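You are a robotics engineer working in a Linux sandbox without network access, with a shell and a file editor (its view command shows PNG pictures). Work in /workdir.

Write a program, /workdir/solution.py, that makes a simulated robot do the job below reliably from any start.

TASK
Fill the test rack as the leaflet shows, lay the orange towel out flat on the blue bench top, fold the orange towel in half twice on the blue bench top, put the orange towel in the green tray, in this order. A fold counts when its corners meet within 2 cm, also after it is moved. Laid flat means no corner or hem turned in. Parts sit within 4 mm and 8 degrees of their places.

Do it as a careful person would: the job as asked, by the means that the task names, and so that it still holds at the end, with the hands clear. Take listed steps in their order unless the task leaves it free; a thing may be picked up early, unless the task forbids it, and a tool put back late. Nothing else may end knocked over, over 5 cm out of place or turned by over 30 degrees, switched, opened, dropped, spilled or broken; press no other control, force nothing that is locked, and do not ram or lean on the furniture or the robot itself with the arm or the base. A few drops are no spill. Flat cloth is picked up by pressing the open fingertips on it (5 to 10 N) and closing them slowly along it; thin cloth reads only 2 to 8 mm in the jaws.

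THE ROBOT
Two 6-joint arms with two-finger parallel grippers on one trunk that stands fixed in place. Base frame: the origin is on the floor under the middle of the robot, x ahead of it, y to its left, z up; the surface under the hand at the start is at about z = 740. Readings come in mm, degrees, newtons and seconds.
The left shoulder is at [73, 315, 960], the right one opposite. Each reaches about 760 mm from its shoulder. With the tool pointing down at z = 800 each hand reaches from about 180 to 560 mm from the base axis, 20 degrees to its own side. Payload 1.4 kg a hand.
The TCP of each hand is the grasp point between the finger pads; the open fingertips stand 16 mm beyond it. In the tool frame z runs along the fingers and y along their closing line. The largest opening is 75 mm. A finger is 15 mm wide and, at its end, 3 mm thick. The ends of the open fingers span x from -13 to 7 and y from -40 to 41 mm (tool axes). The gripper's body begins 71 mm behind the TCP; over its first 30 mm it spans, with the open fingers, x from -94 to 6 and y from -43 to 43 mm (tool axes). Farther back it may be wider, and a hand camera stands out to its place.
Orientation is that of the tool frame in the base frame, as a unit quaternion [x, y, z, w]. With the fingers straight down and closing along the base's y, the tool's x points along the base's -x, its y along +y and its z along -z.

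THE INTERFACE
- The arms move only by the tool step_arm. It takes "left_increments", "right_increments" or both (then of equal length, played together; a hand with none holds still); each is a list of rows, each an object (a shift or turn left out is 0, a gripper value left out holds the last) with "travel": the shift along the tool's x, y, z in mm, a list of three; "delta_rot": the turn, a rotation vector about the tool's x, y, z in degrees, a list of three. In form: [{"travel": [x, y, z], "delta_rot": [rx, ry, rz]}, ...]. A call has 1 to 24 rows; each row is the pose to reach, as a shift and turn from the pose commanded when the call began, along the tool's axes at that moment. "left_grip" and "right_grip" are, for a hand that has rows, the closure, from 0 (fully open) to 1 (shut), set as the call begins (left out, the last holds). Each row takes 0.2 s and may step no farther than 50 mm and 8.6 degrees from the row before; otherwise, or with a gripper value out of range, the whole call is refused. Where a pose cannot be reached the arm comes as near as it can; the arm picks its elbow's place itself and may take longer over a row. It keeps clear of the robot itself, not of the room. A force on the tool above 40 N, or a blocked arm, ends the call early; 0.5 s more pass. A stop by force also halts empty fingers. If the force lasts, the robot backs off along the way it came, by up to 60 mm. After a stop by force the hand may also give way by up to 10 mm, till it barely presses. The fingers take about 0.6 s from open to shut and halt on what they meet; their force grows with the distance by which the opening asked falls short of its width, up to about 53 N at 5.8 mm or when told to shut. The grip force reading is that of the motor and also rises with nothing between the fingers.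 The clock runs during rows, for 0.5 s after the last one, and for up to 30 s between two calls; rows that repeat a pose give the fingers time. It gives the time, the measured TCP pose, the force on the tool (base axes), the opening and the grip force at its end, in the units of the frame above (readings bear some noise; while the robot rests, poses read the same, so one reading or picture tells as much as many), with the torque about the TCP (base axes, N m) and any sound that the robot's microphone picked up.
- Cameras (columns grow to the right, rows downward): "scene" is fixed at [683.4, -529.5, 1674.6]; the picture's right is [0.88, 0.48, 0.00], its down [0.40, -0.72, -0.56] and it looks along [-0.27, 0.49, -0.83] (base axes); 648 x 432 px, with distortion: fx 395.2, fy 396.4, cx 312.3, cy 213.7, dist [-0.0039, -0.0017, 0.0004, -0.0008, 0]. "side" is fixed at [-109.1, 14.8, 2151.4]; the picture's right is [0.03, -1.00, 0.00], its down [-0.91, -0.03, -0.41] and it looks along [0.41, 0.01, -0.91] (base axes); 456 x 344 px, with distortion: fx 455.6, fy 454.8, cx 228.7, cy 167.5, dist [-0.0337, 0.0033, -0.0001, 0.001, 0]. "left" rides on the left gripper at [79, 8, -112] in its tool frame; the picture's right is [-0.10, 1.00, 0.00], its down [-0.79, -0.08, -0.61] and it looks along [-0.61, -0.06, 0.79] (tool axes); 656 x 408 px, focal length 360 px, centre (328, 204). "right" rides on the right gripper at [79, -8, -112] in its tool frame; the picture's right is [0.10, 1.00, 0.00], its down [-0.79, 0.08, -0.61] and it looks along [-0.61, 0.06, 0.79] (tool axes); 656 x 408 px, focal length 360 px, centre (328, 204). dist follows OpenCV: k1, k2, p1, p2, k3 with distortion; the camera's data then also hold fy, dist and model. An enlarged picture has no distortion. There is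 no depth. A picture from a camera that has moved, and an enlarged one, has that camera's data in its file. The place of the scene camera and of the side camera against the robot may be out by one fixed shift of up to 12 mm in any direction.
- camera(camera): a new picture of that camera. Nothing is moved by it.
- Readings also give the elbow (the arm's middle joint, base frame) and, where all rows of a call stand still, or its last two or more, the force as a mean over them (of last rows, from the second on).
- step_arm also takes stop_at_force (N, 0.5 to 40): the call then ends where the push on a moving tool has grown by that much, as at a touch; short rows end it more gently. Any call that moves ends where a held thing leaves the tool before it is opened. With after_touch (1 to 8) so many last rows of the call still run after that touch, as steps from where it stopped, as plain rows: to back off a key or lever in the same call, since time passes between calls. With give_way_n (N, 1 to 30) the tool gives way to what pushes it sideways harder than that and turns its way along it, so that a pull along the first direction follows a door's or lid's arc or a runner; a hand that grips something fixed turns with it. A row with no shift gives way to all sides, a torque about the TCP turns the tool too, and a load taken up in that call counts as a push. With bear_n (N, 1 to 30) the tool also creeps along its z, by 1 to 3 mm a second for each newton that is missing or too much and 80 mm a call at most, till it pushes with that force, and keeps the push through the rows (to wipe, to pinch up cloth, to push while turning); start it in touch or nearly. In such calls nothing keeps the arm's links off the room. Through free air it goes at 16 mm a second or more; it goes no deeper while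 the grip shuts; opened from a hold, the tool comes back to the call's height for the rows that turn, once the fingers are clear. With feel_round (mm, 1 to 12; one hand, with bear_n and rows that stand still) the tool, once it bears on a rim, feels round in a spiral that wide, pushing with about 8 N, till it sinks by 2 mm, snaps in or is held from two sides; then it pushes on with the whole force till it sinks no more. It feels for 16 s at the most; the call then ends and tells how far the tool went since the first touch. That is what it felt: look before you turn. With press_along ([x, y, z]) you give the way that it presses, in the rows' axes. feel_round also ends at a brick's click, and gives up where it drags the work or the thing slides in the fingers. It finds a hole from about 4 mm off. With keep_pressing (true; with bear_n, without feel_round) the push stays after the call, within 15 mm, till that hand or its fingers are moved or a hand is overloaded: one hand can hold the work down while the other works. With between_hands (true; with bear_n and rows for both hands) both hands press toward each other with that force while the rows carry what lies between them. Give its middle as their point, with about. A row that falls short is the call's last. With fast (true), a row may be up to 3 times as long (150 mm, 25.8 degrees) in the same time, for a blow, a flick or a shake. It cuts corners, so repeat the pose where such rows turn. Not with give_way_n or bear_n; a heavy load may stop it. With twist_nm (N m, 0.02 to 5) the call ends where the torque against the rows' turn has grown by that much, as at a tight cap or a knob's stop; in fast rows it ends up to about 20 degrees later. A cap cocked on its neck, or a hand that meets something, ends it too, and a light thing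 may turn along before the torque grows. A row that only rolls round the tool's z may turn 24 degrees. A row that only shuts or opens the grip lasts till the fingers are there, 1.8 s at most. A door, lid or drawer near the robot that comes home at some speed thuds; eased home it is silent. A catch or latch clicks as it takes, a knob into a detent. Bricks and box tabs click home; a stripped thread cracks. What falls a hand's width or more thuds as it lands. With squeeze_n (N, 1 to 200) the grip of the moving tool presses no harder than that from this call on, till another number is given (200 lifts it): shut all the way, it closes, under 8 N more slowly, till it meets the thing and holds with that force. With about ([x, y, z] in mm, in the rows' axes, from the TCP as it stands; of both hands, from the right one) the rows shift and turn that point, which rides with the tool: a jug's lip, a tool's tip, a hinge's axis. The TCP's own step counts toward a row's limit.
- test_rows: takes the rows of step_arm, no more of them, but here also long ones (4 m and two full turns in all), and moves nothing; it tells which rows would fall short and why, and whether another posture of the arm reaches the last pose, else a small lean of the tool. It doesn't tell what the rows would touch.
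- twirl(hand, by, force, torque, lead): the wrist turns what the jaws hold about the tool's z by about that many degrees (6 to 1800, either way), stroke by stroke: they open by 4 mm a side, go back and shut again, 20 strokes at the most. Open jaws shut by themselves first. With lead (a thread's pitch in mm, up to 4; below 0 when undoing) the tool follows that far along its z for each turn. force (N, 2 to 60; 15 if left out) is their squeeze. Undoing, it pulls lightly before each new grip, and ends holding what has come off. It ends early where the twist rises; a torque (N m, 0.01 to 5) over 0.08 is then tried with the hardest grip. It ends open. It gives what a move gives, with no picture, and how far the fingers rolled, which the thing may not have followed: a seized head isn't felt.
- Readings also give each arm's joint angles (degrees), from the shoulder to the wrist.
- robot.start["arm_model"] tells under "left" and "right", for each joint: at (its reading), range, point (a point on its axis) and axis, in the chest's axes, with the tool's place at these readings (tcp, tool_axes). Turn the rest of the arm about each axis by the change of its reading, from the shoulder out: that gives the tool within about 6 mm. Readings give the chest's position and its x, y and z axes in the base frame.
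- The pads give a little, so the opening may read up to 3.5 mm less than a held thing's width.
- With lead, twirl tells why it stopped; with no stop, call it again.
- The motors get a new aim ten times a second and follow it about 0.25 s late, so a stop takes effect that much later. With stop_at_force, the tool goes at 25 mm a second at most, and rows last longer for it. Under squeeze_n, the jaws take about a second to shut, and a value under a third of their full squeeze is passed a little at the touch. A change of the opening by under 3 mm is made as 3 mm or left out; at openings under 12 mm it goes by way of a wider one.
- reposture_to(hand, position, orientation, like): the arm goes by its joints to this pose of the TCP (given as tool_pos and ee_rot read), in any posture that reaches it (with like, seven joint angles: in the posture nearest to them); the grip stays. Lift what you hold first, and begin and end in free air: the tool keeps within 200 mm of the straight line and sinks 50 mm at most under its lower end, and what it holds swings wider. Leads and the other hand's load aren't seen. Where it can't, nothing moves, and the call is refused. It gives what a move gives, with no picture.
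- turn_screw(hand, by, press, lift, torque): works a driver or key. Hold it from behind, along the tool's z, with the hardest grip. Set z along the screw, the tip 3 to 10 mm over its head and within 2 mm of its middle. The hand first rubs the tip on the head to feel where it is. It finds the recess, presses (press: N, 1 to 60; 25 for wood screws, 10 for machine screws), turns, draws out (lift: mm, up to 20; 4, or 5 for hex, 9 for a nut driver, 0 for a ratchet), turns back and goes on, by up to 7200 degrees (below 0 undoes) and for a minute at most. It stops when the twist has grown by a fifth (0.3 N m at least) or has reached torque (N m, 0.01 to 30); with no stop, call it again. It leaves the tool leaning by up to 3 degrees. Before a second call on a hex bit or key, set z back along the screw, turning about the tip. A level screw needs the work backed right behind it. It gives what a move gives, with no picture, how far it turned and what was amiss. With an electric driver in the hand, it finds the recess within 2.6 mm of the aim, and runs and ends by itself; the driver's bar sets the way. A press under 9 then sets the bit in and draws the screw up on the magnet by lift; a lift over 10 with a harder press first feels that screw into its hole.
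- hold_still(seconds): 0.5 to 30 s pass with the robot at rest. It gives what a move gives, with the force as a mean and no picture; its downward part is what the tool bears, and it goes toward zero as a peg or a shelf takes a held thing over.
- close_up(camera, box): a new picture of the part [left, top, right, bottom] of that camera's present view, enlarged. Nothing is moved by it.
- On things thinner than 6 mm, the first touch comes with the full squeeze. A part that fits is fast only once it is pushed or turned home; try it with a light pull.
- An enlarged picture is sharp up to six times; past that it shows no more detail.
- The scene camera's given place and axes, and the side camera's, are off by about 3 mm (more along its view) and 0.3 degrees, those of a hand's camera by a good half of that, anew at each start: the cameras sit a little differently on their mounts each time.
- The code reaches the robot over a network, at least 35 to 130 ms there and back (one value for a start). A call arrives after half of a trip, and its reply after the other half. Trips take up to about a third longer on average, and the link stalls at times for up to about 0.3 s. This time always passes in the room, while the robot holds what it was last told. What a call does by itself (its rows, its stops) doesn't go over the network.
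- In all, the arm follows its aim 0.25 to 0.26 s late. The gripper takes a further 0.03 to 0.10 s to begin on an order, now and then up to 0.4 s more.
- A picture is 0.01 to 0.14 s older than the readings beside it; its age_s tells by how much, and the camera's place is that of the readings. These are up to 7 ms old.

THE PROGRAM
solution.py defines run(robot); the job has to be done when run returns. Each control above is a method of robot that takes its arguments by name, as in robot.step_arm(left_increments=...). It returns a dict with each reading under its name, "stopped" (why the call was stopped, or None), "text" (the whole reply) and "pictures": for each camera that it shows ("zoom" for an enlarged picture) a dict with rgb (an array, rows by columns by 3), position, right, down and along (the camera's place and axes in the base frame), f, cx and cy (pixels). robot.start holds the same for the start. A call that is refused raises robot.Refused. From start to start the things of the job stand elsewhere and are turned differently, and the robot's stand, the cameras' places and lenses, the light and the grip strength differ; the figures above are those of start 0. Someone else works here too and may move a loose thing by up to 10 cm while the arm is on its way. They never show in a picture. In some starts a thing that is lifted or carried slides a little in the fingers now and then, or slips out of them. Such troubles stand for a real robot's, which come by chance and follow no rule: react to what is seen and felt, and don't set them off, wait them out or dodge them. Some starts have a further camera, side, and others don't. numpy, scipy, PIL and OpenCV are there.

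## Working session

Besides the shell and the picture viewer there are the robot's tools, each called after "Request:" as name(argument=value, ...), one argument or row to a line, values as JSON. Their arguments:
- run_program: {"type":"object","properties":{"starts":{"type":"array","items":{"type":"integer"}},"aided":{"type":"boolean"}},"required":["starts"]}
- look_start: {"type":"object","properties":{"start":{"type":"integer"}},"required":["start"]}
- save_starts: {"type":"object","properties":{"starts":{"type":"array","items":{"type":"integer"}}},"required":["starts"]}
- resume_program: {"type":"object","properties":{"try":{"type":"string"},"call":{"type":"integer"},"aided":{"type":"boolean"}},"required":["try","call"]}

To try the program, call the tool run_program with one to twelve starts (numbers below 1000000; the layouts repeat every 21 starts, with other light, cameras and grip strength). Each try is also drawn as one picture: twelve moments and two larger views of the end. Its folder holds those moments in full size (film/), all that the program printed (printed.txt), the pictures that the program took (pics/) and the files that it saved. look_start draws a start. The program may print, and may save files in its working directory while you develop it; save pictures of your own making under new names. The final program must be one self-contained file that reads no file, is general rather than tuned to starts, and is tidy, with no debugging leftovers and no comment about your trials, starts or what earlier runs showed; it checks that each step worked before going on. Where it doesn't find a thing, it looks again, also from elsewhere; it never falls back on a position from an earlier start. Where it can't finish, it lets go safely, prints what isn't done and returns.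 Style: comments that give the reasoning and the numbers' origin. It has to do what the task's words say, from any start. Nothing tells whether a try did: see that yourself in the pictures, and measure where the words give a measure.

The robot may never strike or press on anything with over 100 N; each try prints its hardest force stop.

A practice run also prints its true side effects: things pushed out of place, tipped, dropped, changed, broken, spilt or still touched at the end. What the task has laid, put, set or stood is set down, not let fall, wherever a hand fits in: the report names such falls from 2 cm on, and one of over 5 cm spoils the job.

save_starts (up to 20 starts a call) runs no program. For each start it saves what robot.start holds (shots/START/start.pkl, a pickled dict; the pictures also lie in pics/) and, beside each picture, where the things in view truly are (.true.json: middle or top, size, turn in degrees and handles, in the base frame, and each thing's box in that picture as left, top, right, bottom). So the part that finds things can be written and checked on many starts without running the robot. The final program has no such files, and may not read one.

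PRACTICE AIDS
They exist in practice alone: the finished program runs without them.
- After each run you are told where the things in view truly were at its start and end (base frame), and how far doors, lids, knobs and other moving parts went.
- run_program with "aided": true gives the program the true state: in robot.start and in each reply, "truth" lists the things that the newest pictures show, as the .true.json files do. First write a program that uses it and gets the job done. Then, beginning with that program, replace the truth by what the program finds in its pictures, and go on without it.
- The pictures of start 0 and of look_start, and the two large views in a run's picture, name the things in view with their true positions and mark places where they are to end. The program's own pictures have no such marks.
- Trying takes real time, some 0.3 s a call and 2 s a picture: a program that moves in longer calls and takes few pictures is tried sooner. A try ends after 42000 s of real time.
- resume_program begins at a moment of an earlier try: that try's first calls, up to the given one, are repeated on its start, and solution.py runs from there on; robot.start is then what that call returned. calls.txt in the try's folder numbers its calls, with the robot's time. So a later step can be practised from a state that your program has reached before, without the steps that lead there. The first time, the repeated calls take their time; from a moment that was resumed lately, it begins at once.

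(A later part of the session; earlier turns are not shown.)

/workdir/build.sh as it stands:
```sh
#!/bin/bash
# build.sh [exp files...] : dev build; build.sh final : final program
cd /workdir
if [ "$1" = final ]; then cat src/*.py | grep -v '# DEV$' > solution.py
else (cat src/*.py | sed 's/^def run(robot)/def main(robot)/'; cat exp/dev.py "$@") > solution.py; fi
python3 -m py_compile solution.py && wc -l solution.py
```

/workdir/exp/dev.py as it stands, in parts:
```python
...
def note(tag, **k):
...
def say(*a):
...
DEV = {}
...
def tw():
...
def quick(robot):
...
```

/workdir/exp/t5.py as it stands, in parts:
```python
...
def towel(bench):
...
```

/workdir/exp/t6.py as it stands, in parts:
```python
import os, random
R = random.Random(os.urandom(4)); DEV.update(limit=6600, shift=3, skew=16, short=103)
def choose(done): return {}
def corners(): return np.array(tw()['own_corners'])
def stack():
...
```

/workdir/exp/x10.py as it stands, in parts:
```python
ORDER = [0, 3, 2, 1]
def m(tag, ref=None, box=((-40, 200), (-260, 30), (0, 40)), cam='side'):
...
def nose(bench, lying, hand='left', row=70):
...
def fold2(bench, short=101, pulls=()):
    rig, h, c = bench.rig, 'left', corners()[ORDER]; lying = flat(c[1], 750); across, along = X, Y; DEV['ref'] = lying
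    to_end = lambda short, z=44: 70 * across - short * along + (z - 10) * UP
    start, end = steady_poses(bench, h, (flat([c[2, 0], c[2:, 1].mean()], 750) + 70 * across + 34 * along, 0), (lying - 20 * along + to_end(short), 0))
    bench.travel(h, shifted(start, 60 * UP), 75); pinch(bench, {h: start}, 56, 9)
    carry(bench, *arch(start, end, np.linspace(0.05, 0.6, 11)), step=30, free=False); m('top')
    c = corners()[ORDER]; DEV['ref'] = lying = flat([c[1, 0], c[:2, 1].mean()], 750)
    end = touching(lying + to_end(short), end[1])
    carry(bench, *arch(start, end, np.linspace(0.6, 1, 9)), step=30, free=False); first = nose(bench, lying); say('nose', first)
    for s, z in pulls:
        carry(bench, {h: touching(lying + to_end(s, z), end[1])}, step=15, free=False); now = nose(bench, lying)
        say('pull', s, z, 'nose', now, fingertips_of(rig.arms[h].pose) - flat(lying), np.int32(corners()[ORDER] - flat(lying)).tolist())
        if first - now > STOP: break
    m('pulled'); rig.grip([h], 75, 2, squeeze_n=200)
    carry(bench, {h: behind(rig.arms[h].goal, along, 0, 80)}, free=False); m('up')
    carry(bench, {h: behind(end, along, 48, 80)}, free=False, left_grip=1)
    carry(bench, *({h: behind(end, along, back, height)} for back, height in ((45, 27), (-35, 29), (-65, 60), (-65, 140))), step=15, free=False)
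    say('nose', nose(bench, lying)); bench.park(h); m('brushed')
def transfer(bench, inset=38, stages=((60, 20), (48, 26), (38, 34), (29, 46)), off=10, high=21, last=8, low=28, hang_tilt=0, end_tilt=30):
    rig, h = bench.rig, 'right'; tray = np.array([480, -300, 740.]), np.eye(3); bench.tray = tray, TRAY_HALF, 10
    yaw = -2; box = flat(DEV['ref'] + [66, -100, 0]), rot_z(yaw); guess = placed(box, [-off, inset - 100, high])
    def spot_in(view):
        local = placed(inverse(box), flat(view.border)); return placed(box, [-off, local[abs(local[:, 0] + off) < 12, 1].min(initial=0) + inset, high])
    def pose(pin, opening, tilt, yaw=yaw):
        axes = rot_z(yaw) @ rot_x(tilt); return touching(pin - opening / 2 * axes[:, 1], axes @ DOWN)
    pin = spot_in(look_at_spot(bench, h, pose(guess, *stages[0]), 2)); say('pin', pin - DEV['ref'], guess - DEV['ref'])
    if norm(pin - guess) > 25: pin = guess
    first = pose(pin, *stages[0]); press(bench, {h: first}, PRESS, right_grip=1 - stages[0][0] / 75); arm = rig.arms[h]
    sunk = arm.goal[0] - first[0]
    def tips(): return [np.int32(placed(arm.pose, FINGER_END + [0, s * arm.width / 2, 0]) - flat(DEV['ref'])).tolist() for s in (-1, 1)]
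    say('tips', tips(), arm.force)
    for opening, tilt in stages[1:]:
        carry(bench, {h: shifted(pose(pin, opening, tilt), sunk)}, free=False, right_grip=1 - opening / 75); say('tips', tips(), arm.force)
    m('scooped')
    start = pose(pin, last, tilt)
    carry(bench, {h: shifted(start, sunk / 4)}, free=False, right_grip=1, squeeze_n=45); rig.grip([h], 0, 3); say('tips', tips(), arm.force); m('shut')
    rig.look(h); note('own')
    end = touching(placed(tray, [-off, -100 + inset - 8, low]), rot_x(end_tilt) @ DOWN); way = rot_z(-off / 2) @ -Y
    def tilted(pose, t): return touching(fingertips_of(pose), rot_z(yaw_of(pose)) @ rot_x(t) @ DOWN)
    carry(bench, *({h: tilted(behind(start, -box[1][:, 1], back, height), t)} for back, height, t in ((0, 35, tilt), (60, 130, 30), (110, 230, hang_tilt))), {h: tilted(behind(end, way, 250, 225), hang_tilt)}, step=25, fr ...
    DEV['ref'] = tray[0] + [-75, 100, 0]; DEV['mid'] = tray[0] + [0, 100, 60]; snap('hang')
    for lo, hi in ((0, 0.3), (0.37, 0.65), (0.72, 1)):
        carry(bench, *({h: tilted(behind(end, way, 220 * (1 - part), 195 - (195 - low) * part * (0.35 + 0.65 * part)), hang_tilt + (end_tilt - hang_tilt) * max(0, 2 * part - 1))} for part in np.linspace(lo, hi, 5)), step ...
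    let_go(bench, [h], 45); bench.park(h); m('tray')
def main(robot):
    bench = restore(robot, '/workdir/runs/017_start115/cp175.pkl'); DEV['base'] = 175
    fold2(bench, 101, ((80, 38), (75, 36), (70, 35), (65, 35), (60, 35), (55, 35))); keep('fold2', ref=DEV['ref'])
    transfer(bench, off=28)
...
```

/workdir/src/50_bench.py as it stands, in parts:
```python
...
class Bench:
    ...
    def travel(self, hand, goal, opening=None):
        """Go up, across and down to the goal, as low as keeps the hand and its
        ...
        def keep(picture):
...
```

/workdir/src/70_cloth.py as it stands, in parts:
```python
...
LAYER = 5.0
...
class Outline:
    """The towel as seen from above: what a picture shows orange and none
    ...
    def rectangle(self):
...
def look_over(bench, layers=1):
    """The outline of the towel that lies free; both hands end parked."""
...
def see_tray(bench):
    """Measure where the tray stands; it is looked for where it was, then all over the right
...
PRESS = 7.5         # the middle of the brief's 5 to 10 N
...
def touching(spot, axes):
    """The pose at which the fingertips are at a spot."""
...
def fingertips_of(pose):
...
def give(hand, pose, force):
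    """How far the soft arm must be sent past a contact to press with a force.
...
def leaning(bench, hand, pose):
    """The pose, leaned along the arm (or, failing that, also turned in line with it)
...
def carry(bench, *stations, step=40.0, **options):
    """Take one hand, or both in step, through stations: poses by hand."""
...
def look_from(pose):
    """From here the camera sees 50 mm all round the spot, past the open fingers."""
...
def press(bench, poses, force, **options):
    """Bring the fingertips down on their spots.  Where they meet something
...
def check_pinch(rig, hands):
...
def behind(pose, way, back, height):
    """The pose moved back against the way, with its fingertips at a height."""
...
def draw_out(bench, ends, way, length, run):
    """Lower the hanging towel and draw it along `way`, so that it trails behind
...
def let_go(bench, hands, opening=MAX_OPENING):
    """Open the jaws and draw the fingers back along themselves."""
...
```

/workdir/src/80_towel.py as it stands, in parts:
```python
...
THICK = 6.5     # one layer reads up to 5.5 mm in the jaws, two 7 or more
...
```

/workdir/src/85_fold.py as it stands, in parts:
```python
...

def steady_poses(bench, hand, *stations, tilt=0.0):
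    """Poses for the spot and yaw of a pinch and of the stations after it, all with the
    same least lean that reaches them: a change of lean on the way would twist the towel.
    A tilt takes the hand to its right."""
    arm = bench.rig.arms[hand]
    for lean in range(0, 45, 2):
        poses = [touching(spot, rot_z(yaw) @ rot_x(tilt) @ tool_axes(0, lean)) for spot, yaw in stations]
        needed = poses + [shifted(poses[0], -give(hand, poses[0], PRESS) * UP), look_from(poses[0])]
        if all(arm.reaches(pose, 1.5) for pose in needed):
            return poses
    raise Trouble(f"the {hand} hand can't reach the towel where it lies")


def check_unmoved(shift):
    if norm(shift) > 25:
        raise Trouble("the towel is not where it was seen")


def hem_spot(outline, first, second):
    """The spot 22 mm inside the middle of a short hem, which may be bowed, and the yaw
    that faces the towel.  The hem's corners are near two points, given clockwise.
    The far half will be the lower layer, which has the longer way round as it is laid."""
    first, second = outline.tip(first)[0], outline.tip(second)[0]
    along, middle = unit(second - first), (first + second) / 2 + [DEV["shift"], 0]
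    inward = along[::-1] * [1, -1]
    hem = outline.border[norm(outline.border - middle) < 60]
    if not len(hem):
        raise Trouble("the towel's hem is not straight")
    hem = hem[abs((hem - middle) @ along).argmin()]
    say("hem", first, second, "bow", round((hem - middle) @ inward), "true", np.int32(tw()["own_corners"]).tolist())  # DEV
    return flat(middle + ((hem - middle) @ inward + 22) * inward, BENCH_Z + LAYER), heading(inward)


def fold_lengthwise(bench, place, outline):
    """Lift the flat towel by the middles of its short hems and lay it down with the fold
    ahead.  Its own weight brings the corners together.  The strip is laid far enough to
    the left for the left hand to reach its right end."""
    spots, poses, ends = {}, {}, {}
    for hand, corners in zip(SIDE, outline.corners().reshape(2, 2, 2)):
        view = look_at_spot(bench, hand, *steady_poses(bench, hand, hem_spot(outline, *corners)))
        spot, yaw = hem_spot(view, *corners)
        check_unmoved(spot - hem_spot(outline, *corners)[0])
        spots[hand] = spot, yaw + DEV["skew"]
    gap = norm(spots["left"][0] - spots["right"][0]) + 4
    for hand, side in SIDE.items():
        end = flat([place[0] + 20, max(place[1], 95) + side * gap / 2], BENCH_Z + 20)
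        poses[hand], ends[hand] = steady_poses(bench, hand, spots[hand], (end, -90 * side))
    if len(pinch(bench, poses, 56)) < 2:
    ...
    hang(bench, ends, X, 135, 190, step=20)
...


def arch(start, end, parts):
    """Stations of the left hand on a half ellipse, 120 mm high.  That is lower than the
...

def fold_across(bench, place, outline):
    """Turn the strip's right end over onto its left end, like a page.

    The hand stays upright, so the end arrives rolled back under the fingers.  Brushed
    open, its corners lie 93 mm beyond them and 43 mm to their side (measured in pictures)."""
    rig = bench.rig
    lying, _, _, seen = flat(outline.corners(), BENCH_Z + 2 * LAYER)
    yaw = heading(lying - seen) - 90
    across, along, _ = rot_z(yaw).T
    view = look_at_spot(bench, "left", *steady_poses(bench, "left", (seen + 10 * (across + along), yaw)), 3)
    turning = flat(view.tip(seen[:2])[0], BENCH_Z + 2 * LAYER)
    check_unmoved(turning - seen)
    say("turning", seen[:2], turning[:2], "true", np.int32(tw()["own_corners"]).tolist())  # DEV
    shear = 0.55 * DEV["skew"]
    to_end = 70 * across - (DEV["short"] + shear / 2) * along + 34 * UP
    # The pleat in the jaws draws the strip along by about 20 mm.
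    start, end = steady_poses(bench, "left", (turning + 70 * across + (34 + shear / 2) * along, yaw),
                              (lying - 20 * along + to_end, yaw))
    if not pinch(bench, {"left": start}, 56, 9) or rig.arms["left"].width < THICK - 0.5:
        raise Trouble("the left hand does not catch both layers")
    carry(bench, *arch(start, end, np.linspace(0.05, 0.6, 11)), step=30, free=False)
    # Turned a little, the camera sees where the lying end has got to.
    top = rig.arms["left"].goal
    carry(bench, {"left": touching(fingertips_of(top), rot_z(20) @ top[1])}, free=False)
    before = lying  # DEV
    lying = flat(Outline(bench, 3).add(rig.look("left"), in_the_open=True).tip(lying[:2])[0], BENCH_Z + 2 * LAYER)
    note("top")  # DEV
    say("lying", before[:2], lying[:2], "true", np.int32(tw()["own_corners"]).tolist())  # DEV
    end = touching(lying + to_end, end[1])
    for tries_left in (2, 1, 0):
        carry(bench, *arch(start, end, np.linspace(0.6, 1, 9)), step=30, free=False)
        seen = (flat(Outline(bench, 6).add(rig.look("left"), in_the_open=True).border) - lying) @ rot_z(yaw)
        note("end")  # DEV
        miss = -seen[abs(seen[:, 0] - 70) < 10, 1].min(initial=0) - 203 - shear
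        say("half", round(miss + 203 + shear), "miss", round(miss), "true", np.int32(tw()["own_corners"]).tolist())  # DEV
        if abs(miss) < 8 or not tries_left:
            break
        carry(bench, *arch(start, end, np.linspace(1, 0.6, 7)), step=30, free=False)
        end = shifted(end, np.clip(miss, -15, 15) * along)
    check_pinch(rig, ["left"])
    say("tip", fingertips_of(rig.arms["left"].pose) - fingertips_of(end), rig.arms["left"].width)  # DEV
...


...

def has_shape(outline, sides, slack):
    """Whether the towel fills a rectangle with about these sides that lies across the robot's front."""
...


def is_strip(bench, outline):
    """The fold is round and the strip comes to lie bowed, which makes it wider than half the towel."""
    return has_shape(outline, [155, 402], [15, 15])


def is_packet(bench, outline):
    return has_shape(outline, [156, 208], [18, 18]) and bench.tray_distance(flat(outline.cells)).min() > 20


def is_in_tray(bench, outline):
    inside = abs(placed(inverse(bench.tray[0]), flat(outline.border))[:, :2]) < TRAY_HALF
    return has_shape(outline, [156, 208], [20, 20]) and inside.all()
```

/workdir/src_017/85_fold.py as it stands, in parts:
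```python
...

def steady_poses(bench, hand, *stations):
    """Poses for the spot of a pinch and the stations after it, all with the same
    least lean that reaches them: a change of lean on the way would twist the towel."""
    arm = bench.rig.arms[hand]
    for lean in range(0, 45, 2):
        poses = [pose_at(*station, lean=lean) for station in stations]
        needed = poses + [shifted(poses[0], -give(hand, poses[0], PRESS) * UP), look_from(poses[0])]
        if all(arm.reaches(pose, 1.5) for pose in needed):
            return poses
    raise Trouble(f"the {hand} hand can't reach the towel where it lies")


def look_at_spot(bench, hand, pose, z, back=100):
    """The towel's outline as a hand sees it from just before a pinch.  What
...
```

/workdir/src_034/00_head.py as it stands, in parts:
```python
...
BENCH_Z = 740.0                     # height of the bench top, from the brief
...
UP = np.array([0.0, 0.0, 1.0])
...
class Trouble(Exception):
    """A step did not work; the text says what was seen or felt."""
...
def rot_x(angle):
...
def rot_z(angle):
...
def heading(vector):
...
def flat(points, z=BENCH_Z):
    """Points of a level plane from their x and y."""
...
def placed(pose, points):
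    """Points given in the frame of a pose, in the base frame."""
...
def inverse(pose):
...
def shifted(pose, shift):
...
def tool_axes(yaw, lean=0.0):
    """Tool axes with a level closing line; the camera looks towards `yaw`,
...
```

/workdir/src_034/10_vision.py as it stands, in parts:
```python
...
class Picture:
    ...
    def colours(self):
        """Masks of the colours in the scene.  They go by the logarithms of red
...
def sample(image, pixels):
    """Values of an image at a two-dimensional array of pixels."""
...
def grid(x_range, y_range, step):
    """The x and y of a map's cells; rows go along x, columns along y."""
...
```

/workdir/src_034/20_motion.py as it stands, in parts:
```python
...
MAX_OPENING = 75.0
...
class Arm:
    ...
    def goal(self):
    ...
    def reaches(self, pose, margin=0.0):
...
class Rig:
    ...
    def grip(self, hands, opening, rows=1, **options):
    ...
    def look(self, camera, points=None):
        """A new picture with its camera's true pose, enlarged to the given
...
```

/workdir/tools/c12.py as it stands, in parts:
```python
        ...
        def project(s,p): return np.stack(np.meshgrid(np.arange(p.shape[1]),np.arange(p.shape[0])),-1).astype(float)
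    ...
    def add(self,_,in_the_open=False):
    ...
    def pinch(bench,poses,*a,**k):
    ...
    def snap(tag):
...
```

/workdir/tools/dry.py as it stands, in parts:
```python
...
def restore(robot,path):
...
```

```bash
cd /workdir; python3 - <<'E'
s=open('exp/x10.py').read()
i=s.index('def main(robot)')
s=s[:i]+'''def stroke(bench, h, ref, spot, depth, steps, yaw=0, opening=0):
    rig = bench.rig; arm = rig.arms[h]
    pose = leaning(bench, h, touching(flat(ref, 740) + spot, tool_axes(yaw)))
    bench.travel(h, look_from(pose), 75); rig.look(h); note('own')
    carry(bench, {h: shifted(pose, 20 * UP)}, free=False, **{h + '_grip': 1 - opening / 75})
    carry(bench, {h: shifted(pose, -depth * UP)}, step=10, free=False)
    def tip(): return fingertips_of(arm.pose) - flat(ref, 740), arm.force
    say('down', *tip()); m('down')
    for d in steps:
        carry(bench, {h: shifted(arm.goal, np.array([*d, 0]))}, step=5, free=False); say('stroke', d, *tip()); m('stroke')
    carry(bench, {h: shifted(arm.pose, 40 * UP)}, free=False); m('lifted')
def main(robot):
    bench = restore(robot, '/workdir/runs/017_start115/cp175.pkl'); DEV['base'] = 175
    fold2(bench, 101, ((80, 38), (70, 35))); keep('fold2', ref=DEV['ref'])
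    transfer(bench, off=28, hang_tilt=30, end_tilt=46); keep('tray', ref=DEV['ref'])
    c = corners()[ORDER]; ref = DEV['ref']
    stroke(bench, 'right', ref, [45, c[3, 1] - ref[1] - 35, 29], 7, ((0, 12), (0, 10)))
    c = corners()[ORDER]
    stroke(bench, 'right', ref, [45, c[3, 1] - ref[1] - 35, 29], 16, ((0, 12), (0, 10)))
    bench.travel('right', look_from(touching(flat(ref, 765) + [20, 0, 0], tool_axes(0))), 75); bench.rig.look('right'); note('own')
STOP = 7
'''
s=s.replace("    for lo, hi in ((0, 0.3), (0.37, 0.65), (0.72, 1)):","    for lo, hi in ((0, 1),):").replace("np.linspace(lo, hi, 5)","np.linspace(lo, hi, 14)").replace("; snap('hang')","")
s=s.replace("    m('scooped')\n","").replace("; m('shut')\n    rig.look(h); note('own')","").replace("; m('up')","").replace("m('pulled'); ","")
open('exp/x11.py','w').write(s)
E
./build.sh exp/t6.py exp/x11.py; cd tools; timeout 300 python3 dry.py 115 2>&1 | tail -5
```

```text
2645 solution.py
[59 104s] stroke [[-85, 492, 3], [-93, 492, 8], [-109, 97, 7], [-96, 96, 3]] rel [[8, 0], [0, 0], [-16, -395], [-3, -396]] [0, 0.0] wall 0
[60 106s] stroke (0, 10) [44.  84.4 11. ] [0 0 0]
[61 106s] stroke [[-85, 492, 3], [-93, 492, 8], [-109, 97, 7], [-96, 96, 3]] rel [[8, 0], [0, 0], [-16, -395], [-3, -396]] [0, 0.0] wall 0
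[63 107s] lifted [[-85, 492, 3], [-93, 492, 8], [-109, 97, 7], [-96, 96, 3]] rel [[8, 0], [0, 0], [-16, -395], [-3, -396]] [0, 0.0] wall 0
 109.4
```

Request:
resume_program(
  try="017_start115",
  call=175,
  aided=true,
)

```text
start 115: the program ran to its end; ended at 466 s after 61 calls; force stops 0; side effects: kit acidity on the floor; kit vial on the floor; kit ammonia on the floor; kit nitrite on the floor; kit vial on the floor; kit cup on the floor; picture: runs/040_start115/film.png
truly, at the start (base frame, mm): acidity test bottle middle [225.0, 126.0, 776.0], turned -117.0 degrees; sample vial middle [259.0, 460.0, 770.0], turned 159.0 degrees; ammonia test bottle middle [340.0, 409.0, 776.0], turned -32.0 degrees; sample vial middle [253.0, 317.0, 770.0], turned 8.0 degrees; nitrite test bottle middle [441.0, 515.0, 776.0], turned 59.0 degrees; sample vial middle [461.0, 207.0, 770.0], turned 161.0 degrees; sample cup middle [351.0, 296.0, 765.0], turned 107.0 degrees; orange towel middle [511.0, 342.0, 761.0], its own corners [[515.0, 373.0, 743.0], [585.0, 258.0, 743.0], [536.0, 230.0, 759.0], [428.0, 428.0, 743.0]], 29% lying open; blue bench top top [565.0, 40.0, 740.0], turned -90.0 degrees; green tray top [480.0, -300.0, 744.0], turned -90.0 degrees; test rack middle [295.0, -280.0, 754.0], turned -90.0 degrees; towel tray middle [480.0, -300.0, 755.0], turned -90.0 degrees
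truly, at the end (base frame, mm): sample vial middle [256.0, 318.0, 750.0], turned 23.0 degrees; orange towel middle [474.0, -287.0, 756.0], its own corners [[425.0, -186.0, 747.0], [416.0, -202.0, 765.0], [413.0, -183.0, 758.0], [413.0, -186.0, 751.0]], 26% lying open; blue bench top top [565.0, 40.0, 740.0], turned -90.0 degrees; green tray top [480.0, -300.0, 744.0], turned -90.0 degrees; towel tray middle [480.0, -300.0, 755.0], turned -90.0 degrees; test rack middle [295.0, -280.0, 754.0], turned -90.0 degrees; test kit leaflet middle [754.0, 61.0, 873.0], turned -98.0 degrees
```

```bash
cd /workdir; for r in 040; do echo == $r; grep -v "press\|closed" runs/${r}_start115/say.txt | cut -c1-210; done; cd tools; python3 lm.py 040_start115 /workdir/v/p.png 4 420 'own|snap-(tray|lifted|stroke|down)' 2>&1 | tail -2
```

```text
== 040
[7 379s] top [[0, -15, 3], [-8, -16, 8], [21, -244, 153], [20, -230, 122]] rel [[8, 1], [0, 0], [29, -228], [28, -214]] [7.0, 56.3] wall 129
[9 382s] nose 201.5
[11 384s] pull 80 38 nose 201.0 [ 70.2 -80.7  37.4] [[8, 0, 3], [0, 0, 8], [25, -117, 50], [26, -109, 26]]
[13 386s] pull 70 35 nose 197.5 [ 70.1 -71.3  34.1] [[7, 1, 3], [-1, 0, 8], [25, -107, 48], [27, -102, 26]]
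[18 396s] nose 194.5
[20 399s] brushed [[7, 1, 3], [-1, 0, 8], [6, 11, 15], [12, -6, 22]] rel [[8, 1], [0, 0], [7, 11], [13, -7]] [0.0, 56.3] wall 246
[20 399s] CHECKPOINT fold2
[23 407s] pin [  36.3 -146.9   11. ] [  35.9 -161.    11. ]
[24 410s] tips [[30, -204, 2], [32, -148, 22]] [-1.1 -4.6 10.8]
[25 412s] tips [[32, -198, 4], [35, -155, 24]] [3.4 0.1 8.7]
[26 413s] tips [[37, -189, 4], [39, -157, 25]] [ 2.7 -4.8  9.7]
[27 415s] tips [[44, -167, 3], [45, -148, 24]] [-0.5 -6.7 11.4]
[29 418s] tips [[41, -147, 15], [41, -141, 22]] [-0.1 -0.3 -3.3]
[33 430s] laid [[12, -6, 7], [0, -7, 11], [0, -5, 18], [5, -24, 25]] rel [[12, 1], [0, 0], [0, 2], [5, -17]] [0.0, 8.3] wall 523
[37 438s] tray [[12, -6, 7], [0, -7, 11], [0, -4, 18], [5, -23, 25]] rel [[12, 1], [0, 0], [0, 3], [5, -16]] [0.0, 45.2] wall 567
[37 438s] CHECKPOINT tray
[41 446s] down [ 44.5 -57.2  22.2] [-0.3 -0.1  2.3]
[42 446s] down [[12, -6, 7], [0, -7, 11], [0, -4, 18], [5, -23, 25]] rel [[12, 1], [0, 0], [0, 3], [5, -16]] [0.0, 0.0] wall 595
[43 448s] stroke (0, 12) [ 44.9 -47.7  21.7] [-8.2 -1.8  2.1]
[44 448s] stroke [[13, -5, 7], [0, -6, 11], [1, -3, 18], [5, -22, 26]] rel [[13, 1], [0, 0], [1, 3], [5, -16]] [0.0, 0.0] wall 622
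[45 450s] stroke (0, 10) [ 45.  -37.1  22.3] [-7.8 -2.5  1.9]
[46 450s] stroke [[13, -5, 7], [1, -6, 11], [1, -3, 18], [5, -22, 26]] rel [[12, 1], [0, 0], [0, 3], [4, -16]] [0.0, 0.0] wall 647
[48 452s] lifted [[13, -5, 7], [1, -6, 11], [1, -3, 18], [5, -22, 25]] rel [[12, 1], [0, 0], [0, 3], [4, -16]] [0.0, 0.0] wall 662
[52 458s] down [ 43.3 -57.7  15.9] [1.2 0.2 4.3]
[53 458s] down [[13, -5, 7], [1, -6, 11], [1, -4, 19], [6, -23, 27]] rel [[12, 1], [0, 0], [0, 2], [5, -17]] [0.0, 0.0] wall 692
[54 460s] stroke (0, 12) [ 45.2 -46.7  17.1] [-6.9 -2.6  2.9]
[55 460s] stroke [[18, 3, 7], [5, 3, 11], [5, 6, 19], [10, -13, 27]] rel [[13, 0], [0, 0], [0, 3], [5, -16]] [0.0, 0.0] wall 719
[56 462s] stroke (0, 10) [ 46.3 -36.9  17.2] [-7.5 -3.4  3. ]
[57 462s] stroke [[21, 14, 7], [8, 14, 11], [8, 17, 19], [12, -2, 27]] rel [[13, 0], [0, 0], [0, 3], [4, -16]] [0.0, 0.0] wall 747
[59 464s] lifted [[20, 14, 7], [8, 14, 11], [8, 17, 18], [11, -2, 25]] rel [[12, 0], [0, 0], [0, 3], [3, -16]] [0.0, 0.0] wall 762
```

```bash
cd /workdir
python3 - <<'E'
s=open('src/85_fold.py').read()
a=s.index('def steady_poses'); b=s.index('def check_unmoved')
s=s[:a]+'''def steady_poses(bench, hand, *stations):
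    """Poses for a pinch and for the stations after it, each a spot and the way the hand is
    turned.  All have the same least lean that reaches them: a change would twist the towel."""
    arm = bench.rig.arms[hand]
    for lean in range(0, 45, 2):
        poses = [touching(spot, turned @ tool_axes(0, lean)) for spot, turned in stations]
        needed = poses + [shifted(poses[0], -give(hand, poses[0], PRESS) * UP), look_from(poses[0])]
        if all(arm.reaches(pose, 1.5) for pose in needed):
            return poses
    raise Trouble(f"the {hand} hand can't reach the towel where it lies")


'''+s[b:]
s=s.replace('''"""The spot 22 mm inside the middle of a short hem, which may be bowed, and the yaw
    that faces the towel.''','''"""The spot 22 mm inside the middle of a short hem, which may be bowed, and the turn
    that faces the towel.''')
s=s.replace("BENCH_Z + LAYER), heading(inward)\n","BENCH_Z + LAYER), rot_z(heading(inward))\n")
s=s.replace("spot, yaw = hem_spot(view, *corners)","spot, facing = hem_spot(view, *corners)").replace('spots[hand] = spot, yaw + DEV["skew"]','spots[hand] = spot, rot_z(DEV["skew"]) @ facing').replace("(end, -90 * side))","(end, rot_z(-90 * side)))")
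a=s.index('def fold_across'); b=s.index('def has_shape')
s=s[:a]+'''def fold_across(bench, place, outline):
    """Turn the strip's right end over onto its left end, like a page.

    The hand stays upright, so the end arrives rolled back under the fingers.  It is set
    down short, where the new fold still stands in a loop, and drawn on until that is taut.
    Brushed open, the corners then lie 70 mm beyond the fingers (measured in pictures)."""
    rig = bench.rig
    lying, _, _, seen = flat(outline.corners(), BENCH_Z + 2 * LAYER)
    facing = rot_z(heading(lying - seen) - 90)
    across, along, _ = facing.T
    view = look_at_spot(bench, "left", *steady_poses(bench, "left", (seen + 10 * (across + along), facing)), 3)
    turning = flat(view.tip(seen[:2])[0], BENCH_Z + 2 * LAYER)
    check_unmoved(turning - seen)
    say("turning", seen[:2], turning[:2], "true", np.int32(tw()["own_corners"]).tolist())  # DEV
    shear = 0.55 * DEV["skew"]

    def short_of(corner, short, height):
        """A spot over the strip's middle line; the corner is that of the layer that stands out."""
        return flat(corner + DEV["across"] * across - (short + shear / 2) * along, BENCH_Z + height)

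    # The pleat in the jaws draws the strip along by about 20 mm.
    start, end, _ = steady_poses(bench, "left", (turning + 70 * across + (34 + shear / 2) * along, facing),
                                 (short_of(lying, 121, 44), facing), (short_of(lying, 50, 30), facing))
    if not pinch(bench, {"left": start}, 56, 9) or rig.arms["left"].width < THICK - 0.5:
        raise Trouble("the left hand does not catch both layers")
    carry(bench, *arch(start, end, np.linspace(0.05, 0.6, 11)), step=30, free=False)
    # Turned a little, the camera sees where the lying end has got to.
    top = rig.arms["left"].goal
    carry(bench, {"left": touching(fingertips_of(top), rot_z(20) @ top[1])}, free=False)
    before = lying  # DEV
    lying = flat(Outline(bench, 3).add(rig.look("left"), in_the_open=True).tip(lying[:2])[0])
    note("top")  # DEV
    say("lying", before[:2], lying[:2], "true", np.int32(tw()["own_corners"]).tolist())  # DEV

    def over(short, height):
        return {"left": touching(short_of(lying, short, height), end[1])}

    carry(bench, *arch(start, over(101, 44)["left"], np.linspace(0.6, 1, 9)), step=30, free=False)
    nose(bench, lying, facing, "arch")  # DEV
    carry(bench, over(80, 38), step=15, free=False)
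    nose(bench, lying, facing, "pull1")  # DEV
    carry(bench, over(DEV["short"], 35), step=15, free=False)
    nose(bench, lying, facing, "pull2")  # DEV
    check_pinch(rig, ["left"])
    rig.grip(["left"], MAX_OPENING, 2, squeeze_n=200)
    carry(bench, over(DEV["short"], 80), free=False)
    snap("hook")  # DEV
    # The four layers are 24 mm high, the rolled end 40 to 48 mm.
    carry(bench, over(149, 80), free=False, left_grip=1)
    carry(bench, over(146, 27), over(66, 29), over(36, 60), over(36, 140), step=15, free=False)
    nose(bench, lying, facing, "brushed")  # DEV
    DEV["lying"] = lying  # DEV
    return look_over(bench, 4)


# Opening and tilt of the right hand as one finger pins the packet, 21 mm up, while the
# other slides along the bench and under the fold; last, the jaws shut on the four layers.
SCOOP = (60, 20), (48, 26), (38, 34), (29, 46), (8, 46)


def move_packet(bench, place, outline):
    """Take the packet by its second fold and lay it down in the tray, with that fold leading.

    A plain pinch would draw the layers over one another, so the hand scoops.  It grips
    28 mm off the middle towards the open side, where the layers could otherwise slide apart."""
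    if not see_tray(bench):
        raise Trouble("the tray is not to be seen")
    rig, tray, box = bench.rig, bench.tray[0], outline.rectangle()[0]

    def stations(view):
        local = placed(inverse(box), flat(view.border))
        pin = placed(box, [-28, local[abs(local[:, 0] + 28) < 12, 1].min(initial=0) + 38, 21])
        turns = [box[1] @ rot_x(tilt) for _, tilt in SCOOP]
        return [(pin - opening / 2 * turned[:, 1], turned) for (opening, _), turned in zip(SCOOP, turns)]

    seen = stations(look_at_spot(bench, "right", *steady_poses(bench, "right", stations(outline)[0]), 2))
    check_unmoved(seen[0][0] - stations(outline)[0][0])
    say("pin", stations(outline)[0][0], seen[0][0])  # DEV
    # At this tilt the layers come to lie in the tray as they lay on the bench.
    tilt = rot_x(DEV["tilt"])
    *scoop, lifted, end = steady_poses(bench, "right", *seen, (seen[-1][0], box[1] @ tilt),
                                       (placed(tray, [-28, -70, 28]), tray[1] @ tilt))
    press(bench, {"right": scoop[0]}, PRESS, right_grip=1 - SCOOP[0][0] / MAX_OPENING)
    sunk = rig.arms["right"].goal[0] - scoop[0][0]
    for pose, (opening, _) in zip(scoop[1:-1], SCOOP[1:]):
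        carry(bench, {"right": shifted(pose, sunk)}, free=False, right_grip=1 - opening / MAX_OPENING)
    snap("scooped")  # DEV
    carry(bench, {"right": shifted(scoop[-1], sunk / 4)}, free=False, right_grip=1, squeeze_n=45)
    rig.grip(["right"], 0, 3)
    snap("shut")  # DEV
    check_pinch(rig, ["right"])
    DEV["mid"] = tray[0] + [0, 100, 60]  # DEV
    # It is peeled off the bench, not dragged.  Held off its middle, it trails 14 degrees aslant.
    way = tray[1] @ rot_z(-14) @ -Y
    carry(bench, {"right": behind(scoop[-1], way, 0, 35)},
          *({"right": behind(lifted, -box[1][:, 1], back, height)} for back, height in ((60, 130), (110, 230))),
          {"right": behind(end, way, 250, 225)}, step=25, free=False)
    draw_out(bench, {"right": end}, way, 195, 250)
    let_go(bench, ["right"], 45)
    see_tray(bench)
    return look_over(bench, 6)


'''+s[b:]
s=s.replace("has_shape(outline, [155, 402], [15, 15])","has_shape(outline, [157, 406], [17, 17])").replace("[156, 208], [18, 18]","[154, 210], [20, 18]").replace("[156, 208], [20, 20]","[154, 210], [22, 20]")
open('src/85_fold.py','w').write(s)
t=open('exp/t6.py').read()
t=t.replace("limit=6600, shift=3, skew=16, short=103","limit=6600, shift=3, skew=14, short=68, across=67, tilt=36")
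t=t.replace("def corners():",'''def nose(bench, lying, facing, tag):
    p = bench.rig.look('left'); note('own-' + tag); G = placed((flat(lying), facing), flat(grid((50, 91), (-280, -150), 0.5), 15))
    o = sample(p.colours['orange'], p.project(G)) > 0.5; arm = bench.rig.arms['left']
    say('NOSE', tag, round(float(np.median(280 - 0.5 * o.argmax(1))), 1), 'tip', (fingertips_of(arm.pose) - flat(lying)) @ facing, arm.width, np.int32((corners() - flat(lying)) @ facing).tolist())
def corners():''')
open('exp/t6.py','w').write(t)
E
./build.sh exp/t6.py; cd tools; cat c12.py; timeout 550 python3 c12.py 0 1 2 3 4 5 6 7 8 9 10 11 12 13 14 15 16 17 18 19 20 2>&1 | tail -30 | cut -c1-200
```

```text
2595 solution.py
from rp import *
# kinematic dry run of do_towel with synthetic outlines: c12.py LAYOUTS
from fake import Fake
import traceback,os,u
os.makedirs('/tmp/fake',exist_ok=True)
V=os.environ.get('V')
for s in map(int,sys.argv[1:]):
    os.chdir('/workdir'); S,L,rig,P,pic,r=state(f'009_start{s}'); b=S.Bench(rig); b.rack=(r,S.rot_z(0))
    n=int(re.findall(r'\[(\d+) \d+s\] items',open(f'runs/009_start{s}/say.txt').read())[0]); os.chdir('/tmp/fake')
    for p in P:
        if p['n']<=n and p['data']['f']<600: b.note_furniture(pic(p))
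    b.place_leaflet(); tray=(S.flat(r+[185,-20,0]),np.eye(3)); b.tray=(tray,S.TRAY_HALF,10); S.see_tray=lambda b:tray; S.truth=lambda n:0
    place=S.work_place(b); print('==',s,place,tray[0],'leaflet',b.leaflet[0][0])
    b.racked={hole:S.Item(kind,(S.flat(hole,-22),np.eye(3))) for kind,hole in S.STEPS}
    S.note=lambda *a,**k:None
    o0=S.Outline(b).add(pic([p for p in P if p['cam']=='scene'][0]))
    f=Fake(s,S); rig.robot=f; S.ncalls=lambda:0; S.tw=lambda:dict(own_corners=np.zeros((4,3)),lies_open=0)
    S.keep=S.report=S.report_step=lambda *a,**k:None
    for h in S.SIDE: rig.jump(h,S.PARKED[h])
    S.holds_cloth=lambda a:True; cur=[o0.border]; real=S.Outline.add
    class Pic:
        def project(s,p): return np.stack(np.meshgrid(np.arange(p.shape[1]),np.arange(p.shape[0])),-1).astype(float)
        def sees(s,p): return np.ones(p.shape[:2],bool)
    def add(self,_,in_the_open=False):
        m=cv2.fillPoly(np.zeros(S.PLAN.shape[:2],np.float32),[np.int32((np.array(cur[0])[:,:2]-S.PLAN[0,0])[:,::-1]/2)],1); p=Pic(); p.colours=dict(orange=m,bench=1-m,green=0*m); p.smooth=np.ones(m.shape+(3,),np.float32); return real(self,p)
    S.Outline.add=add; rig.look=lambda *a:Pic()
    def show(tag): print('  ',tag,[(np.int32(S.fingertips_of(a.goal)).tolist(),round(np.degrees(np.arccos(min(1,-a.goal[1][2,2])))),round(S.yaw_of(a.goal))) for a in rig.arms.values() if S.norm(a.goal[0]-S.PARKED[a.hand][0])>40],round(S.arms_apart({h:a.goal for h,a in rig.arms.items()})),[round(b.room(h,a.goal,0)) for h,a in rig.arms.items()],round(f.t))
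    def rect(c,a,d,yaw=0): return c[:2]+(np.array([(-1,-1),(1,-1),(1,1),(-1,1)])*[a/2,d/2])@S.rot_z(yaw)[:2,:2].T
    stage=[0]; mode=['']; done=[0]; tr=[0]
    def say(*a):
        w=a[0].split()[0]
        if w=='STEP': w={'lay':'LAY','fir':'FOLD1','sec':'FOLD2','put':'MOVE'}[[k for k in('lay','fir','sec','put') if k in a[1]][0]]
        if w in('FOLD1','FOLD2','MOVE','OPEN','REFINE','SMOOTH'): mode[0]=w; stage[0]=0
        if w in('TROUBLE',) or V and w in('FOLD1','FOLD2','MOVE','OPEN','REFINE','tips','SMOOTH'): print(*a)
        if w=='drag': print('   drag',[(x[0][0],np.int32(x[1]).tolist()) for x in a[1]]); show('')
        if w=='tip': show('fold2 end')
        if w=='TROUBLE':
            tr[0]+=1
            if 'beyond the left' in str(a[1]): done[0]+=1
            else: raise SystemExit
    S.say=say
    rp=S.pinch
    def pinch(bench,poses,*a,**k):
        out=rp(bench,poses,*a,**k)
        for h in poses: f.w[h]=9 if mode[0] in('FOLD2','MOVE') else 4
        rig.arms[h].width=f.w[h]
        if mode[0] in('FOLD1','FOLD2','MOVE'): show(mode[0]+' pinch')
        return out
    S.pinch=pinch
    def snap(tag):
        if tag in('laid',) and (V or mode[0] in('FOLD1','MOVE')) or V and tag=='hang': show(tag)
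        l,rr=[S.fingertips_of(a.goal)[:2] for a in rig.arms.values()]
        if tag=='smoothed':
            stage[0]+=1
            if stage[0]==2: cur[0]=rect(place,275,395)
        if tag=="hook": cur[0]=rect(l+[30,0],155,208)
        if tag=='laid':
            stage[0]+=1
            if mode[0]=='OPEN' and done[0]: done[0]=0; cur[0]=rect(place,200,300)
            elif mode[0]=='OPEN' and stage[0]==1: cur[0]=l+np.array([(0,20),(70,-330),(0,-440),(-70,-330)])
            elif mode[0]=='OPEN' and stage[0]==2: cur[0]=l+np.array([(0,20),(0,-450),(-210,-290),(0,-10)])
            elif mode[0]=='OPEN': cur[0]=rect(place,245,365)
            elif mode[0]=='REFINE': cur[0]=rect(place,275,395)
            elif mode[0]=='FOLD1': cur[0]=rect(np.array([l[0]-55,(l[1]+rr[1])/2]),152,400)
            elif mode[0]=='MOVE': cur[0]=rect(rr+[20,75],155,208)
    S.snap=snap; S.DEV.update(bench=b,t0=time.time(),limit=1e9)
    try: S.do_towel(b,[]); print('  DONE',round(f.t))
    except (Exception,SystemExit): print(traceback.format_exc()[-700:])
Traceback (most recent call last):
  File "/workdir/tools/c12.py", line 8, in <module>
    os.chdir('/workdir'); S,L,rig,P,pic,r=state(f'009_start{s}'); b=S.Bench(rig); b.rack=(r,S.rot_z(0))
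                                          ~~~~~^^^^^^^^^^^^^^^^^
  File "/workdir/tools/rp.py", line 6, in state
    S=load(); L=log(run,S); rig=S.Rig(Replay(L))
                ~~~^^^^^^^
  File "/workdir/tools/lg.py", line 11, in log
    U.S=S; L=U(open(f'/workdir/runs/{run}/log.pkl','rb')).load()
               ~~~~^^^^^^^^^^^^^^^^^^^^^^^^^^^^^^^^^^^^^
FileNotFoundError: [Errno 2] No such file or directory: '/workdir/runs/009_start0/log.pkl'
```

```bash
cd /workdir; ls -d runs/009_* | tr '\n' ' '; cd tools; sed -i "s/    S.snap=snap; /    S.snap=snap; S.nose=lambda b,l,f,t: show('fold2 '+t) if t=='pull2' else None; /" c12.py; sed -i "s/if tag in('laid',) and/if tag=='shut' or tag in('laid',) and/" c12.py; L=$(ls -d ../runs/009_start* | sed 's/.*start//' | sort -n | tr '\n' ' '); timeout 570 python3 c12.py $L 2>&1 | cut -c1-170 | grep -v "FOLD1 pinch" | head -120
```

```text
runs/009_start1 runs/009_start10 runs/009_start11 runs/009_start12 runs/009_start13 runs/009_start3 runs/009_start4 runs/009_start5 runs/009_start6 runs/009_start7 runs/009_start8 runs/009_start9 == 1 [510.  25. 740.] [ 629.3 -350.1  740. ] leaflet [764.6  21.  740. ]
   drag [('l', [37, 31]), ('r', [37, -32])]
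    [([651, 221, 670], 24, -11), ([652, -172, 671], 32, 16)] 283 [-62, -61] 156
   drag [('l', [-30, 31]), ('r', [-30, -32])]
    [([372, 220, 713], 0, -18), ([373, -173, 710], 0, 25)] 237 [-17, -19] 174
   laid [([530, 273, 759], 0, -90), ([530, -83, 760], 0, 90)] 118 [30, 30] 222
   FOLD2 pinch [([469, -66, 765], 16, 0)] 317 [34, 145] 260
   fold2 pull2 [([466, 220, 774], 16, 0)] 514 [44, 145] 273
   shut [([467, 151, 739], 51, 0)] 312 [145, 6] 312
   laid [([601, -420, 768], 43, 0)] 529 [145, 21] 325
  DONE 335
== 3 [395.  75. 740.] [ 479.  -301.3  740. ] leaflet [647.6 -38.5 740. ]
   drag [('l', [38, 32]), ('r', [38, -32])]
    [([536, 271, 698], 0, -8), ([537, -122, 688], 8, 25)] 255 [-31, -42] 142
   drag [('l', [-31, 32]), ('r', [-31, -32])]
    [([257, 270, 724], 10, -15), ([258, -123, 721], 10, 42)] 208 [-8, -11] 160
   laid [([415, 273, 760], 0, -90), ([415, -82, 760], 0, 90)] 118 [30, 30] 208
   FOLD2 pinch [([355, -66, 765], 0, 0)] 256 [35, 145] 246
   fold2 pull2 [([352, 220, 775], 0, 0)] 502 [45, 145] 259
   shut [([353, 151, 743], 46, 0)] 278 [147, 11] 296
   laid [([450, -371, 767], 36, 0)] 528 [147, 23] 308
  DONE 318
== 4 [465.  75. 740.] [ 581.4 -302.   740. ] leaflet [713.2 -17.2 740. ]
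   drag [('l', [38, 32]), ('r', [38, -32])]
    [([606, 271, 683], 16, -7), ([607, -122, 673], 24, 22)] 276 [-48, -58] 142
   drag [('l', [-31, 32]), ('r', [-31, -32])]
    [([327, 270, 722], 0, -12), ([328, -123, 711], 0, 35)] 235 [-8, -18] 161
   laid [([484, 273, 760], 0, -90), ([484, -83, 760], 0, 90)] 118 [30, 30] 206
   FOLD2 pinch [([423, -66, 765], 10, 0)] 290 [34, 143] 244
   fold2 pull2 [([420, 220, 775], 10, 0)] 514 [44, 143] 257
   shut [([422, 151, 741], 48, 0)] 298 [147, 8] 294
   laid [([553, -372, 768], 38, 0)] 528 [147, 23] 306
  DONE 316
== 5 [415.  25. 740.] [ 527.8 -349.7  740. ] leaflet [711.9   0.7 740. ]
   drag [('l', [38, 32]), ('r', [38, -32])]
    [([556, 221, 692], 8, -14), ([557, -172, 688], 8, 19)] 257 [-38, -42] 151
   drag [('l', [-31, 32]), ('r', [-31, -32])]
    [([277, 220, 724], 0, -24), ([278, -173, 723], 0, 32)] 223 [-6, -7] 170
   laid [([435, 273, 760], 0, -90), ([434, -83, 760], 0, 90)] 118 [30, 30] 218
   FOLD2 pinch [([375, -66, 765], 2, 0)] 266 [35, 147] 257
   fold2 pull2 [([372, 220, 775], 2, 0)] 508 [45, 147] 270
   shut [([373, 151, 742], 47, 0)] 273 [147, 10] 306
   laid [([499, -419, 768], 37, 0)] 530 [147, 23] 319
  DONE 328
== 6 [465.  25. 740.] [ 579.7 -350.8  740. ] leaflet [741.9 -40.1 740. ]
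   drag [('l', [38, 32]), ('r', [38, -32])]
    [([606, 221, 681], 16, -12), ([607, -172, 677], 24, 17)] 274 [-50, -54] 147
   drag [('l', [-31, 32]), ('r', [-31, -32])]
    [([327, 220, 720], 0, -20), ([328, -173, 716], 0, 28)] 232 [-10, -14] 165
   laid [([484, 273, 759], 0, -90), ([485, -83, 760], 0, 90)] 118 [30, 30] 215
   FOLD2 pinch [([423, -66, 764], 10, 0)] 290 [34, 141] 253
   fold2 pull2 [([420, 220, 774], 10, 0)] 514 [44, 141] 265
   shut [([421, 151, 741], 49, 0)] 288 [147, 8] 302
   laid [([551, -420, 768], 41, 0)] 530 [147, 22] 315
  DONE 324
== 7 [460.  75. 740.] [ 581.5 -301.9  740. ] leaflet [740.1  -8.8 740. ]
   drag [('l', [37, 31]), ('r', [37, -32])]
    [([601, 271, 681], 16, -7), ([602, -122, 674], 24, 23)] 276 [-50, -58] 141
   drag [('l', [-30, 31]), ('r', [-30, -32])]
    [([322, 270, 721], 0, -12), ([323, -123, 712], 0, 35)] 234 [-8, -17] 160
   laid [([479, 273, 760], 0, -90), ([479, -83, 759], 0, 90)] 118 [30, 30] 205
   FOLD2 pinch [([419, -66, 765], 8, 0)] 289 [34, 147] 243
   fold2 pull2 [([416, 220, 775], 8, 0)] 513 [44, 147] 256
   shut [([416, 151, 741], 48, 0)] 291 [147, 8] 292
   laid [([553, -371, 767], 39, 0)] 528 [147, 23] 305
  DONE 314
== 8 [465.  75. 740.] [ 582.  -299.4  740. ] leaflet [740.1  24.  740. ]
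   drag [('l', [38, 32]), ('r', [38, -32])]
    [([606, 271, 682], 16, -7), ([607, -122, 673], 24, 22)] 276 [-49, -58] 141
   drag [('l', [-31, 32]), ('r', [-31, -32])]
    [([327, 270, 721], 0, -12), ([328, -123, 711], 0, 35)] 235 [-9, -18] 160
   laid [([485, 273, 760], 0, -90), ([485, -82, 759], 0, 90)] 118 [30, 30] 205
   FOLD2 pinch [([425, -66, 765], 12, 0)] 290 [34, 142] 243
   fold2 pull2 [([422, 220, 775], 12, 0)] 514 [44, 142] 256
   shut [([424, 151, 741], 48, 0)] 299 [147, 8] 293
   laid [([554, -369, 767], 38, 0)] 528 [147, 23] 306
  DONE 316
== 9 [465.  75. 740.] [ 582.1 -301.2  740. ] leaflet [738.9   3.9 740. ]
   drag [('l', [38, 32]), ('r', [38, -32])]
    [([606, 271, 684], 24, -7), ([607, -122, 673], 24, 22)] 277 [-48, -58] 140
   drag [('l', [-31, 32]), ('r', [-31, -32])]
    [([327, 270, 721], 0, -12), ([328, -123, 711], 0, 35)] 235 [-8, -18] 158
   laid [([485, 273, 760], 0, -90), ([485, -82, 760], 0, 90)] 118 [30, 30] 203
   FOLD2 pinch [([425, -66, 764], 12, 0)] 290 [34, 147] 241
   fold2 pull2 [([422, 220, 775], 12, 0)] 514 [44, 147] 253
   shut [([422, 151, 740], 48, 0)] 295 [147, 8] 290
   laid [([554, -371, 768], 39, 0)] 528 [147, 23] 303
  DONE 312
== 10 [395.  75. 740.] [ 480.1 -300.4  740. ] leaflet [645.2  77.7 740. ]
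   drag [('l', [38, 32]), ('r', [38, -32])]
    [([536, 271, 698], 0, -8), ([537, -122, 689], 14, 25)] 260 [-31, -42] 141
   drag [('l', [-31, 32]), ('r', [-31, -32])]
    [([257, 270, 724], 10, -15), ([258, -123, 721], 10, 52)] 199 [-8, -11] 160
   laid [([415, 272, 760], 0, -90), ([414, -83, 759], 0, 90)] 118 [30, 30] 205
   FOLD2 pinch [([355, -66, 765], 0, 0)] 256 [35, 147] 244
   fold2 pull2 [([352, 220, 775], 0, 0)] 502 [45, 147] 257
   shut [([353, 151, 743], 46, 0)] 278 [142, 11] 294
   laid [([452, -370, 768], 36, 0)] 528 [142, 23] 306
  DONE 317
== 11 [420.  25. 740.] [ 530.  -350.6  740. ] leaflet [684.9 -40.  740. ]
   drag [('l', [37, 31]), ('r', [37, -32])]
    [([561, 221, 690], 8, -13), ([562, -172, 687], 10, 19)] 258 [-40, -43] 143
   drag [('l', [-30, 31]), ('r', [-30, -32])]
    [([282, 220, 724], 0, -24), ([283, -173, 723], 0, 32)] 224 [-6, -7] 162
   laid [([440, 273, 760], 0, -90), ([439, -83, 760], 0, 90)] 118 [30, 30] 210
   FOLD2 pinch [([379, -66, 764], 4, 0)] 267 [35, 145] 249
   fold2 pull2 [([376, 220, 775], 4, 0)] 508 [45, 145] 262
   shut [([378, 151, 742], 47, 0)] 279 [147, 10] 299
   laid [([502, -420, 767], 37, 0)] 530 [147, 23] 312
  DONE 321
== 12 [460.  75. 740.] [ 578.2 -300.5  740. ] leaflet [733.3  51.6 740. ]
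   drag [('l', [37, 31]), ('r', [37, -32])]
    [([601, 271, 683], 16, -7), ([602, -122, 674], 24, 23)] 276 [-48, -57] 142
   drag [('l', [-30, 31]), ('r', [-30, -32])]
    [([322, 270, 722], 0, -12), ([323, -123, 713], 0, 35)] 234 [-8, -17] 160
   laid [([479, 273, 760], 0, -90), ([480, -83, 759], 0, 90)] 118 [30, 30] 205
   FOLD2 pinch [([419, -66, 764], 12, 0)] 285 [34, 146] 244
   fold2 pull2 [([416, 220, 775], 12, 0)] 514 [44, 146] 256
   shut [([417, 151, 741], 47, 0)] 298 [147, 8] 293
   laid [([550, -370, 768], 38, 0)] 528 [147, 23] 306
```

```bash
cd /workdir; for d in runs/034_start*; do echo -n "$(basename $d) L$(( ${d##*start} % 21 )): "; grep -E "^\[[0-9]+ [0-9]+s\] snap (hang|flat|fold1|fold2|tray)" $d/say.txt | awk '{t=$4; if(!(t in s)){s[t]=1; printf "%s@%s/%s ", t, $2, $NF}}'; echo; done; free -m | head -2; df -h /workdir | tail -1
```

```text
034_start126 L0: hang@512s]/2416 flat@607s]/3052 fold1@787s]/3749 fold2@828s]/4057 tray@883s]/4434 
034_start127 L1: 
034_start128 L2: hang@617s]/2711 flat@719s]/3370 fold1@846s]/3908 fold2@890s]/4261 tray@949s]/4624 
034_start129 L3: hang@569s]/2502 flat@672s]/3148 fold1@798s]/3635 fold2@890s]/4191 tray@949s]/4574 
034_start130 L4: hang@505s]/2374 flat@605s]/3017 fold1@709s]/3447 fold2@751s]/3697 tray@813s]/4056 
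034_start131 L5: hang@576s]/2616 flat@693s]/3314 fold1@749s]/3564 fold2@845s]/4093 
034_start132 L6: hang@556s]/2592 flat@651s]/3130 fold1@911s]/4813 fold2@959s]/5015 tray@1018s]/5475 
034_start133 L7: hang@538s]/2411 flat@643s]/3129 fold1@944s]/4561 fold2@991s]/4810 
034_start134 L8: hang@536s]/2375 flat@637s]/3014 fold1@692s]/3263 fold2@739s]/3543 
034_start135 L9: hang@518s]/2290 flat@623s]/3042 fold1@794s]/3684 
034_start136 L10: hang@600s]/2592 flat@694s]/3227 fold1@812s]/3712 fold2@859s]/3967 tray@926s]/4379 
034_start137 L11: hang@667s]/2923 flat@712s]/3113 fold1@1224s]/6841 fold2@1267s]/7181 
               total        used        free      shared  buff/cache   available
Mem:            3984         386        2726          13        1129        3598
/dev/vda        252G   11G   71G  14% /
```

```bash
cd /workdir; cat > exp/q1.py <<'E'
DEV.update(limit=4200)
def late(): return time.time() - DEV['t0'] > DEV['limit'] + 1300 * (DEV.get('done', 0) > 0)
def job(robot):
    bench = quick(robot); DEV.update(bench=bench); keep('racked'); return bench
E
./build.sh exp/t6.py exp/q1.py; cd tools; timeout 200 python3 dry.py 115 2>&1 | tail -4 | cut -c1-200
```

```text
2599 solution.py
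    raise Trouble(f"the {hand} hand's camera does not make out the rack")
sol.Trouble: the right hand's camera does not make out the rack

 41.99999999999999
```

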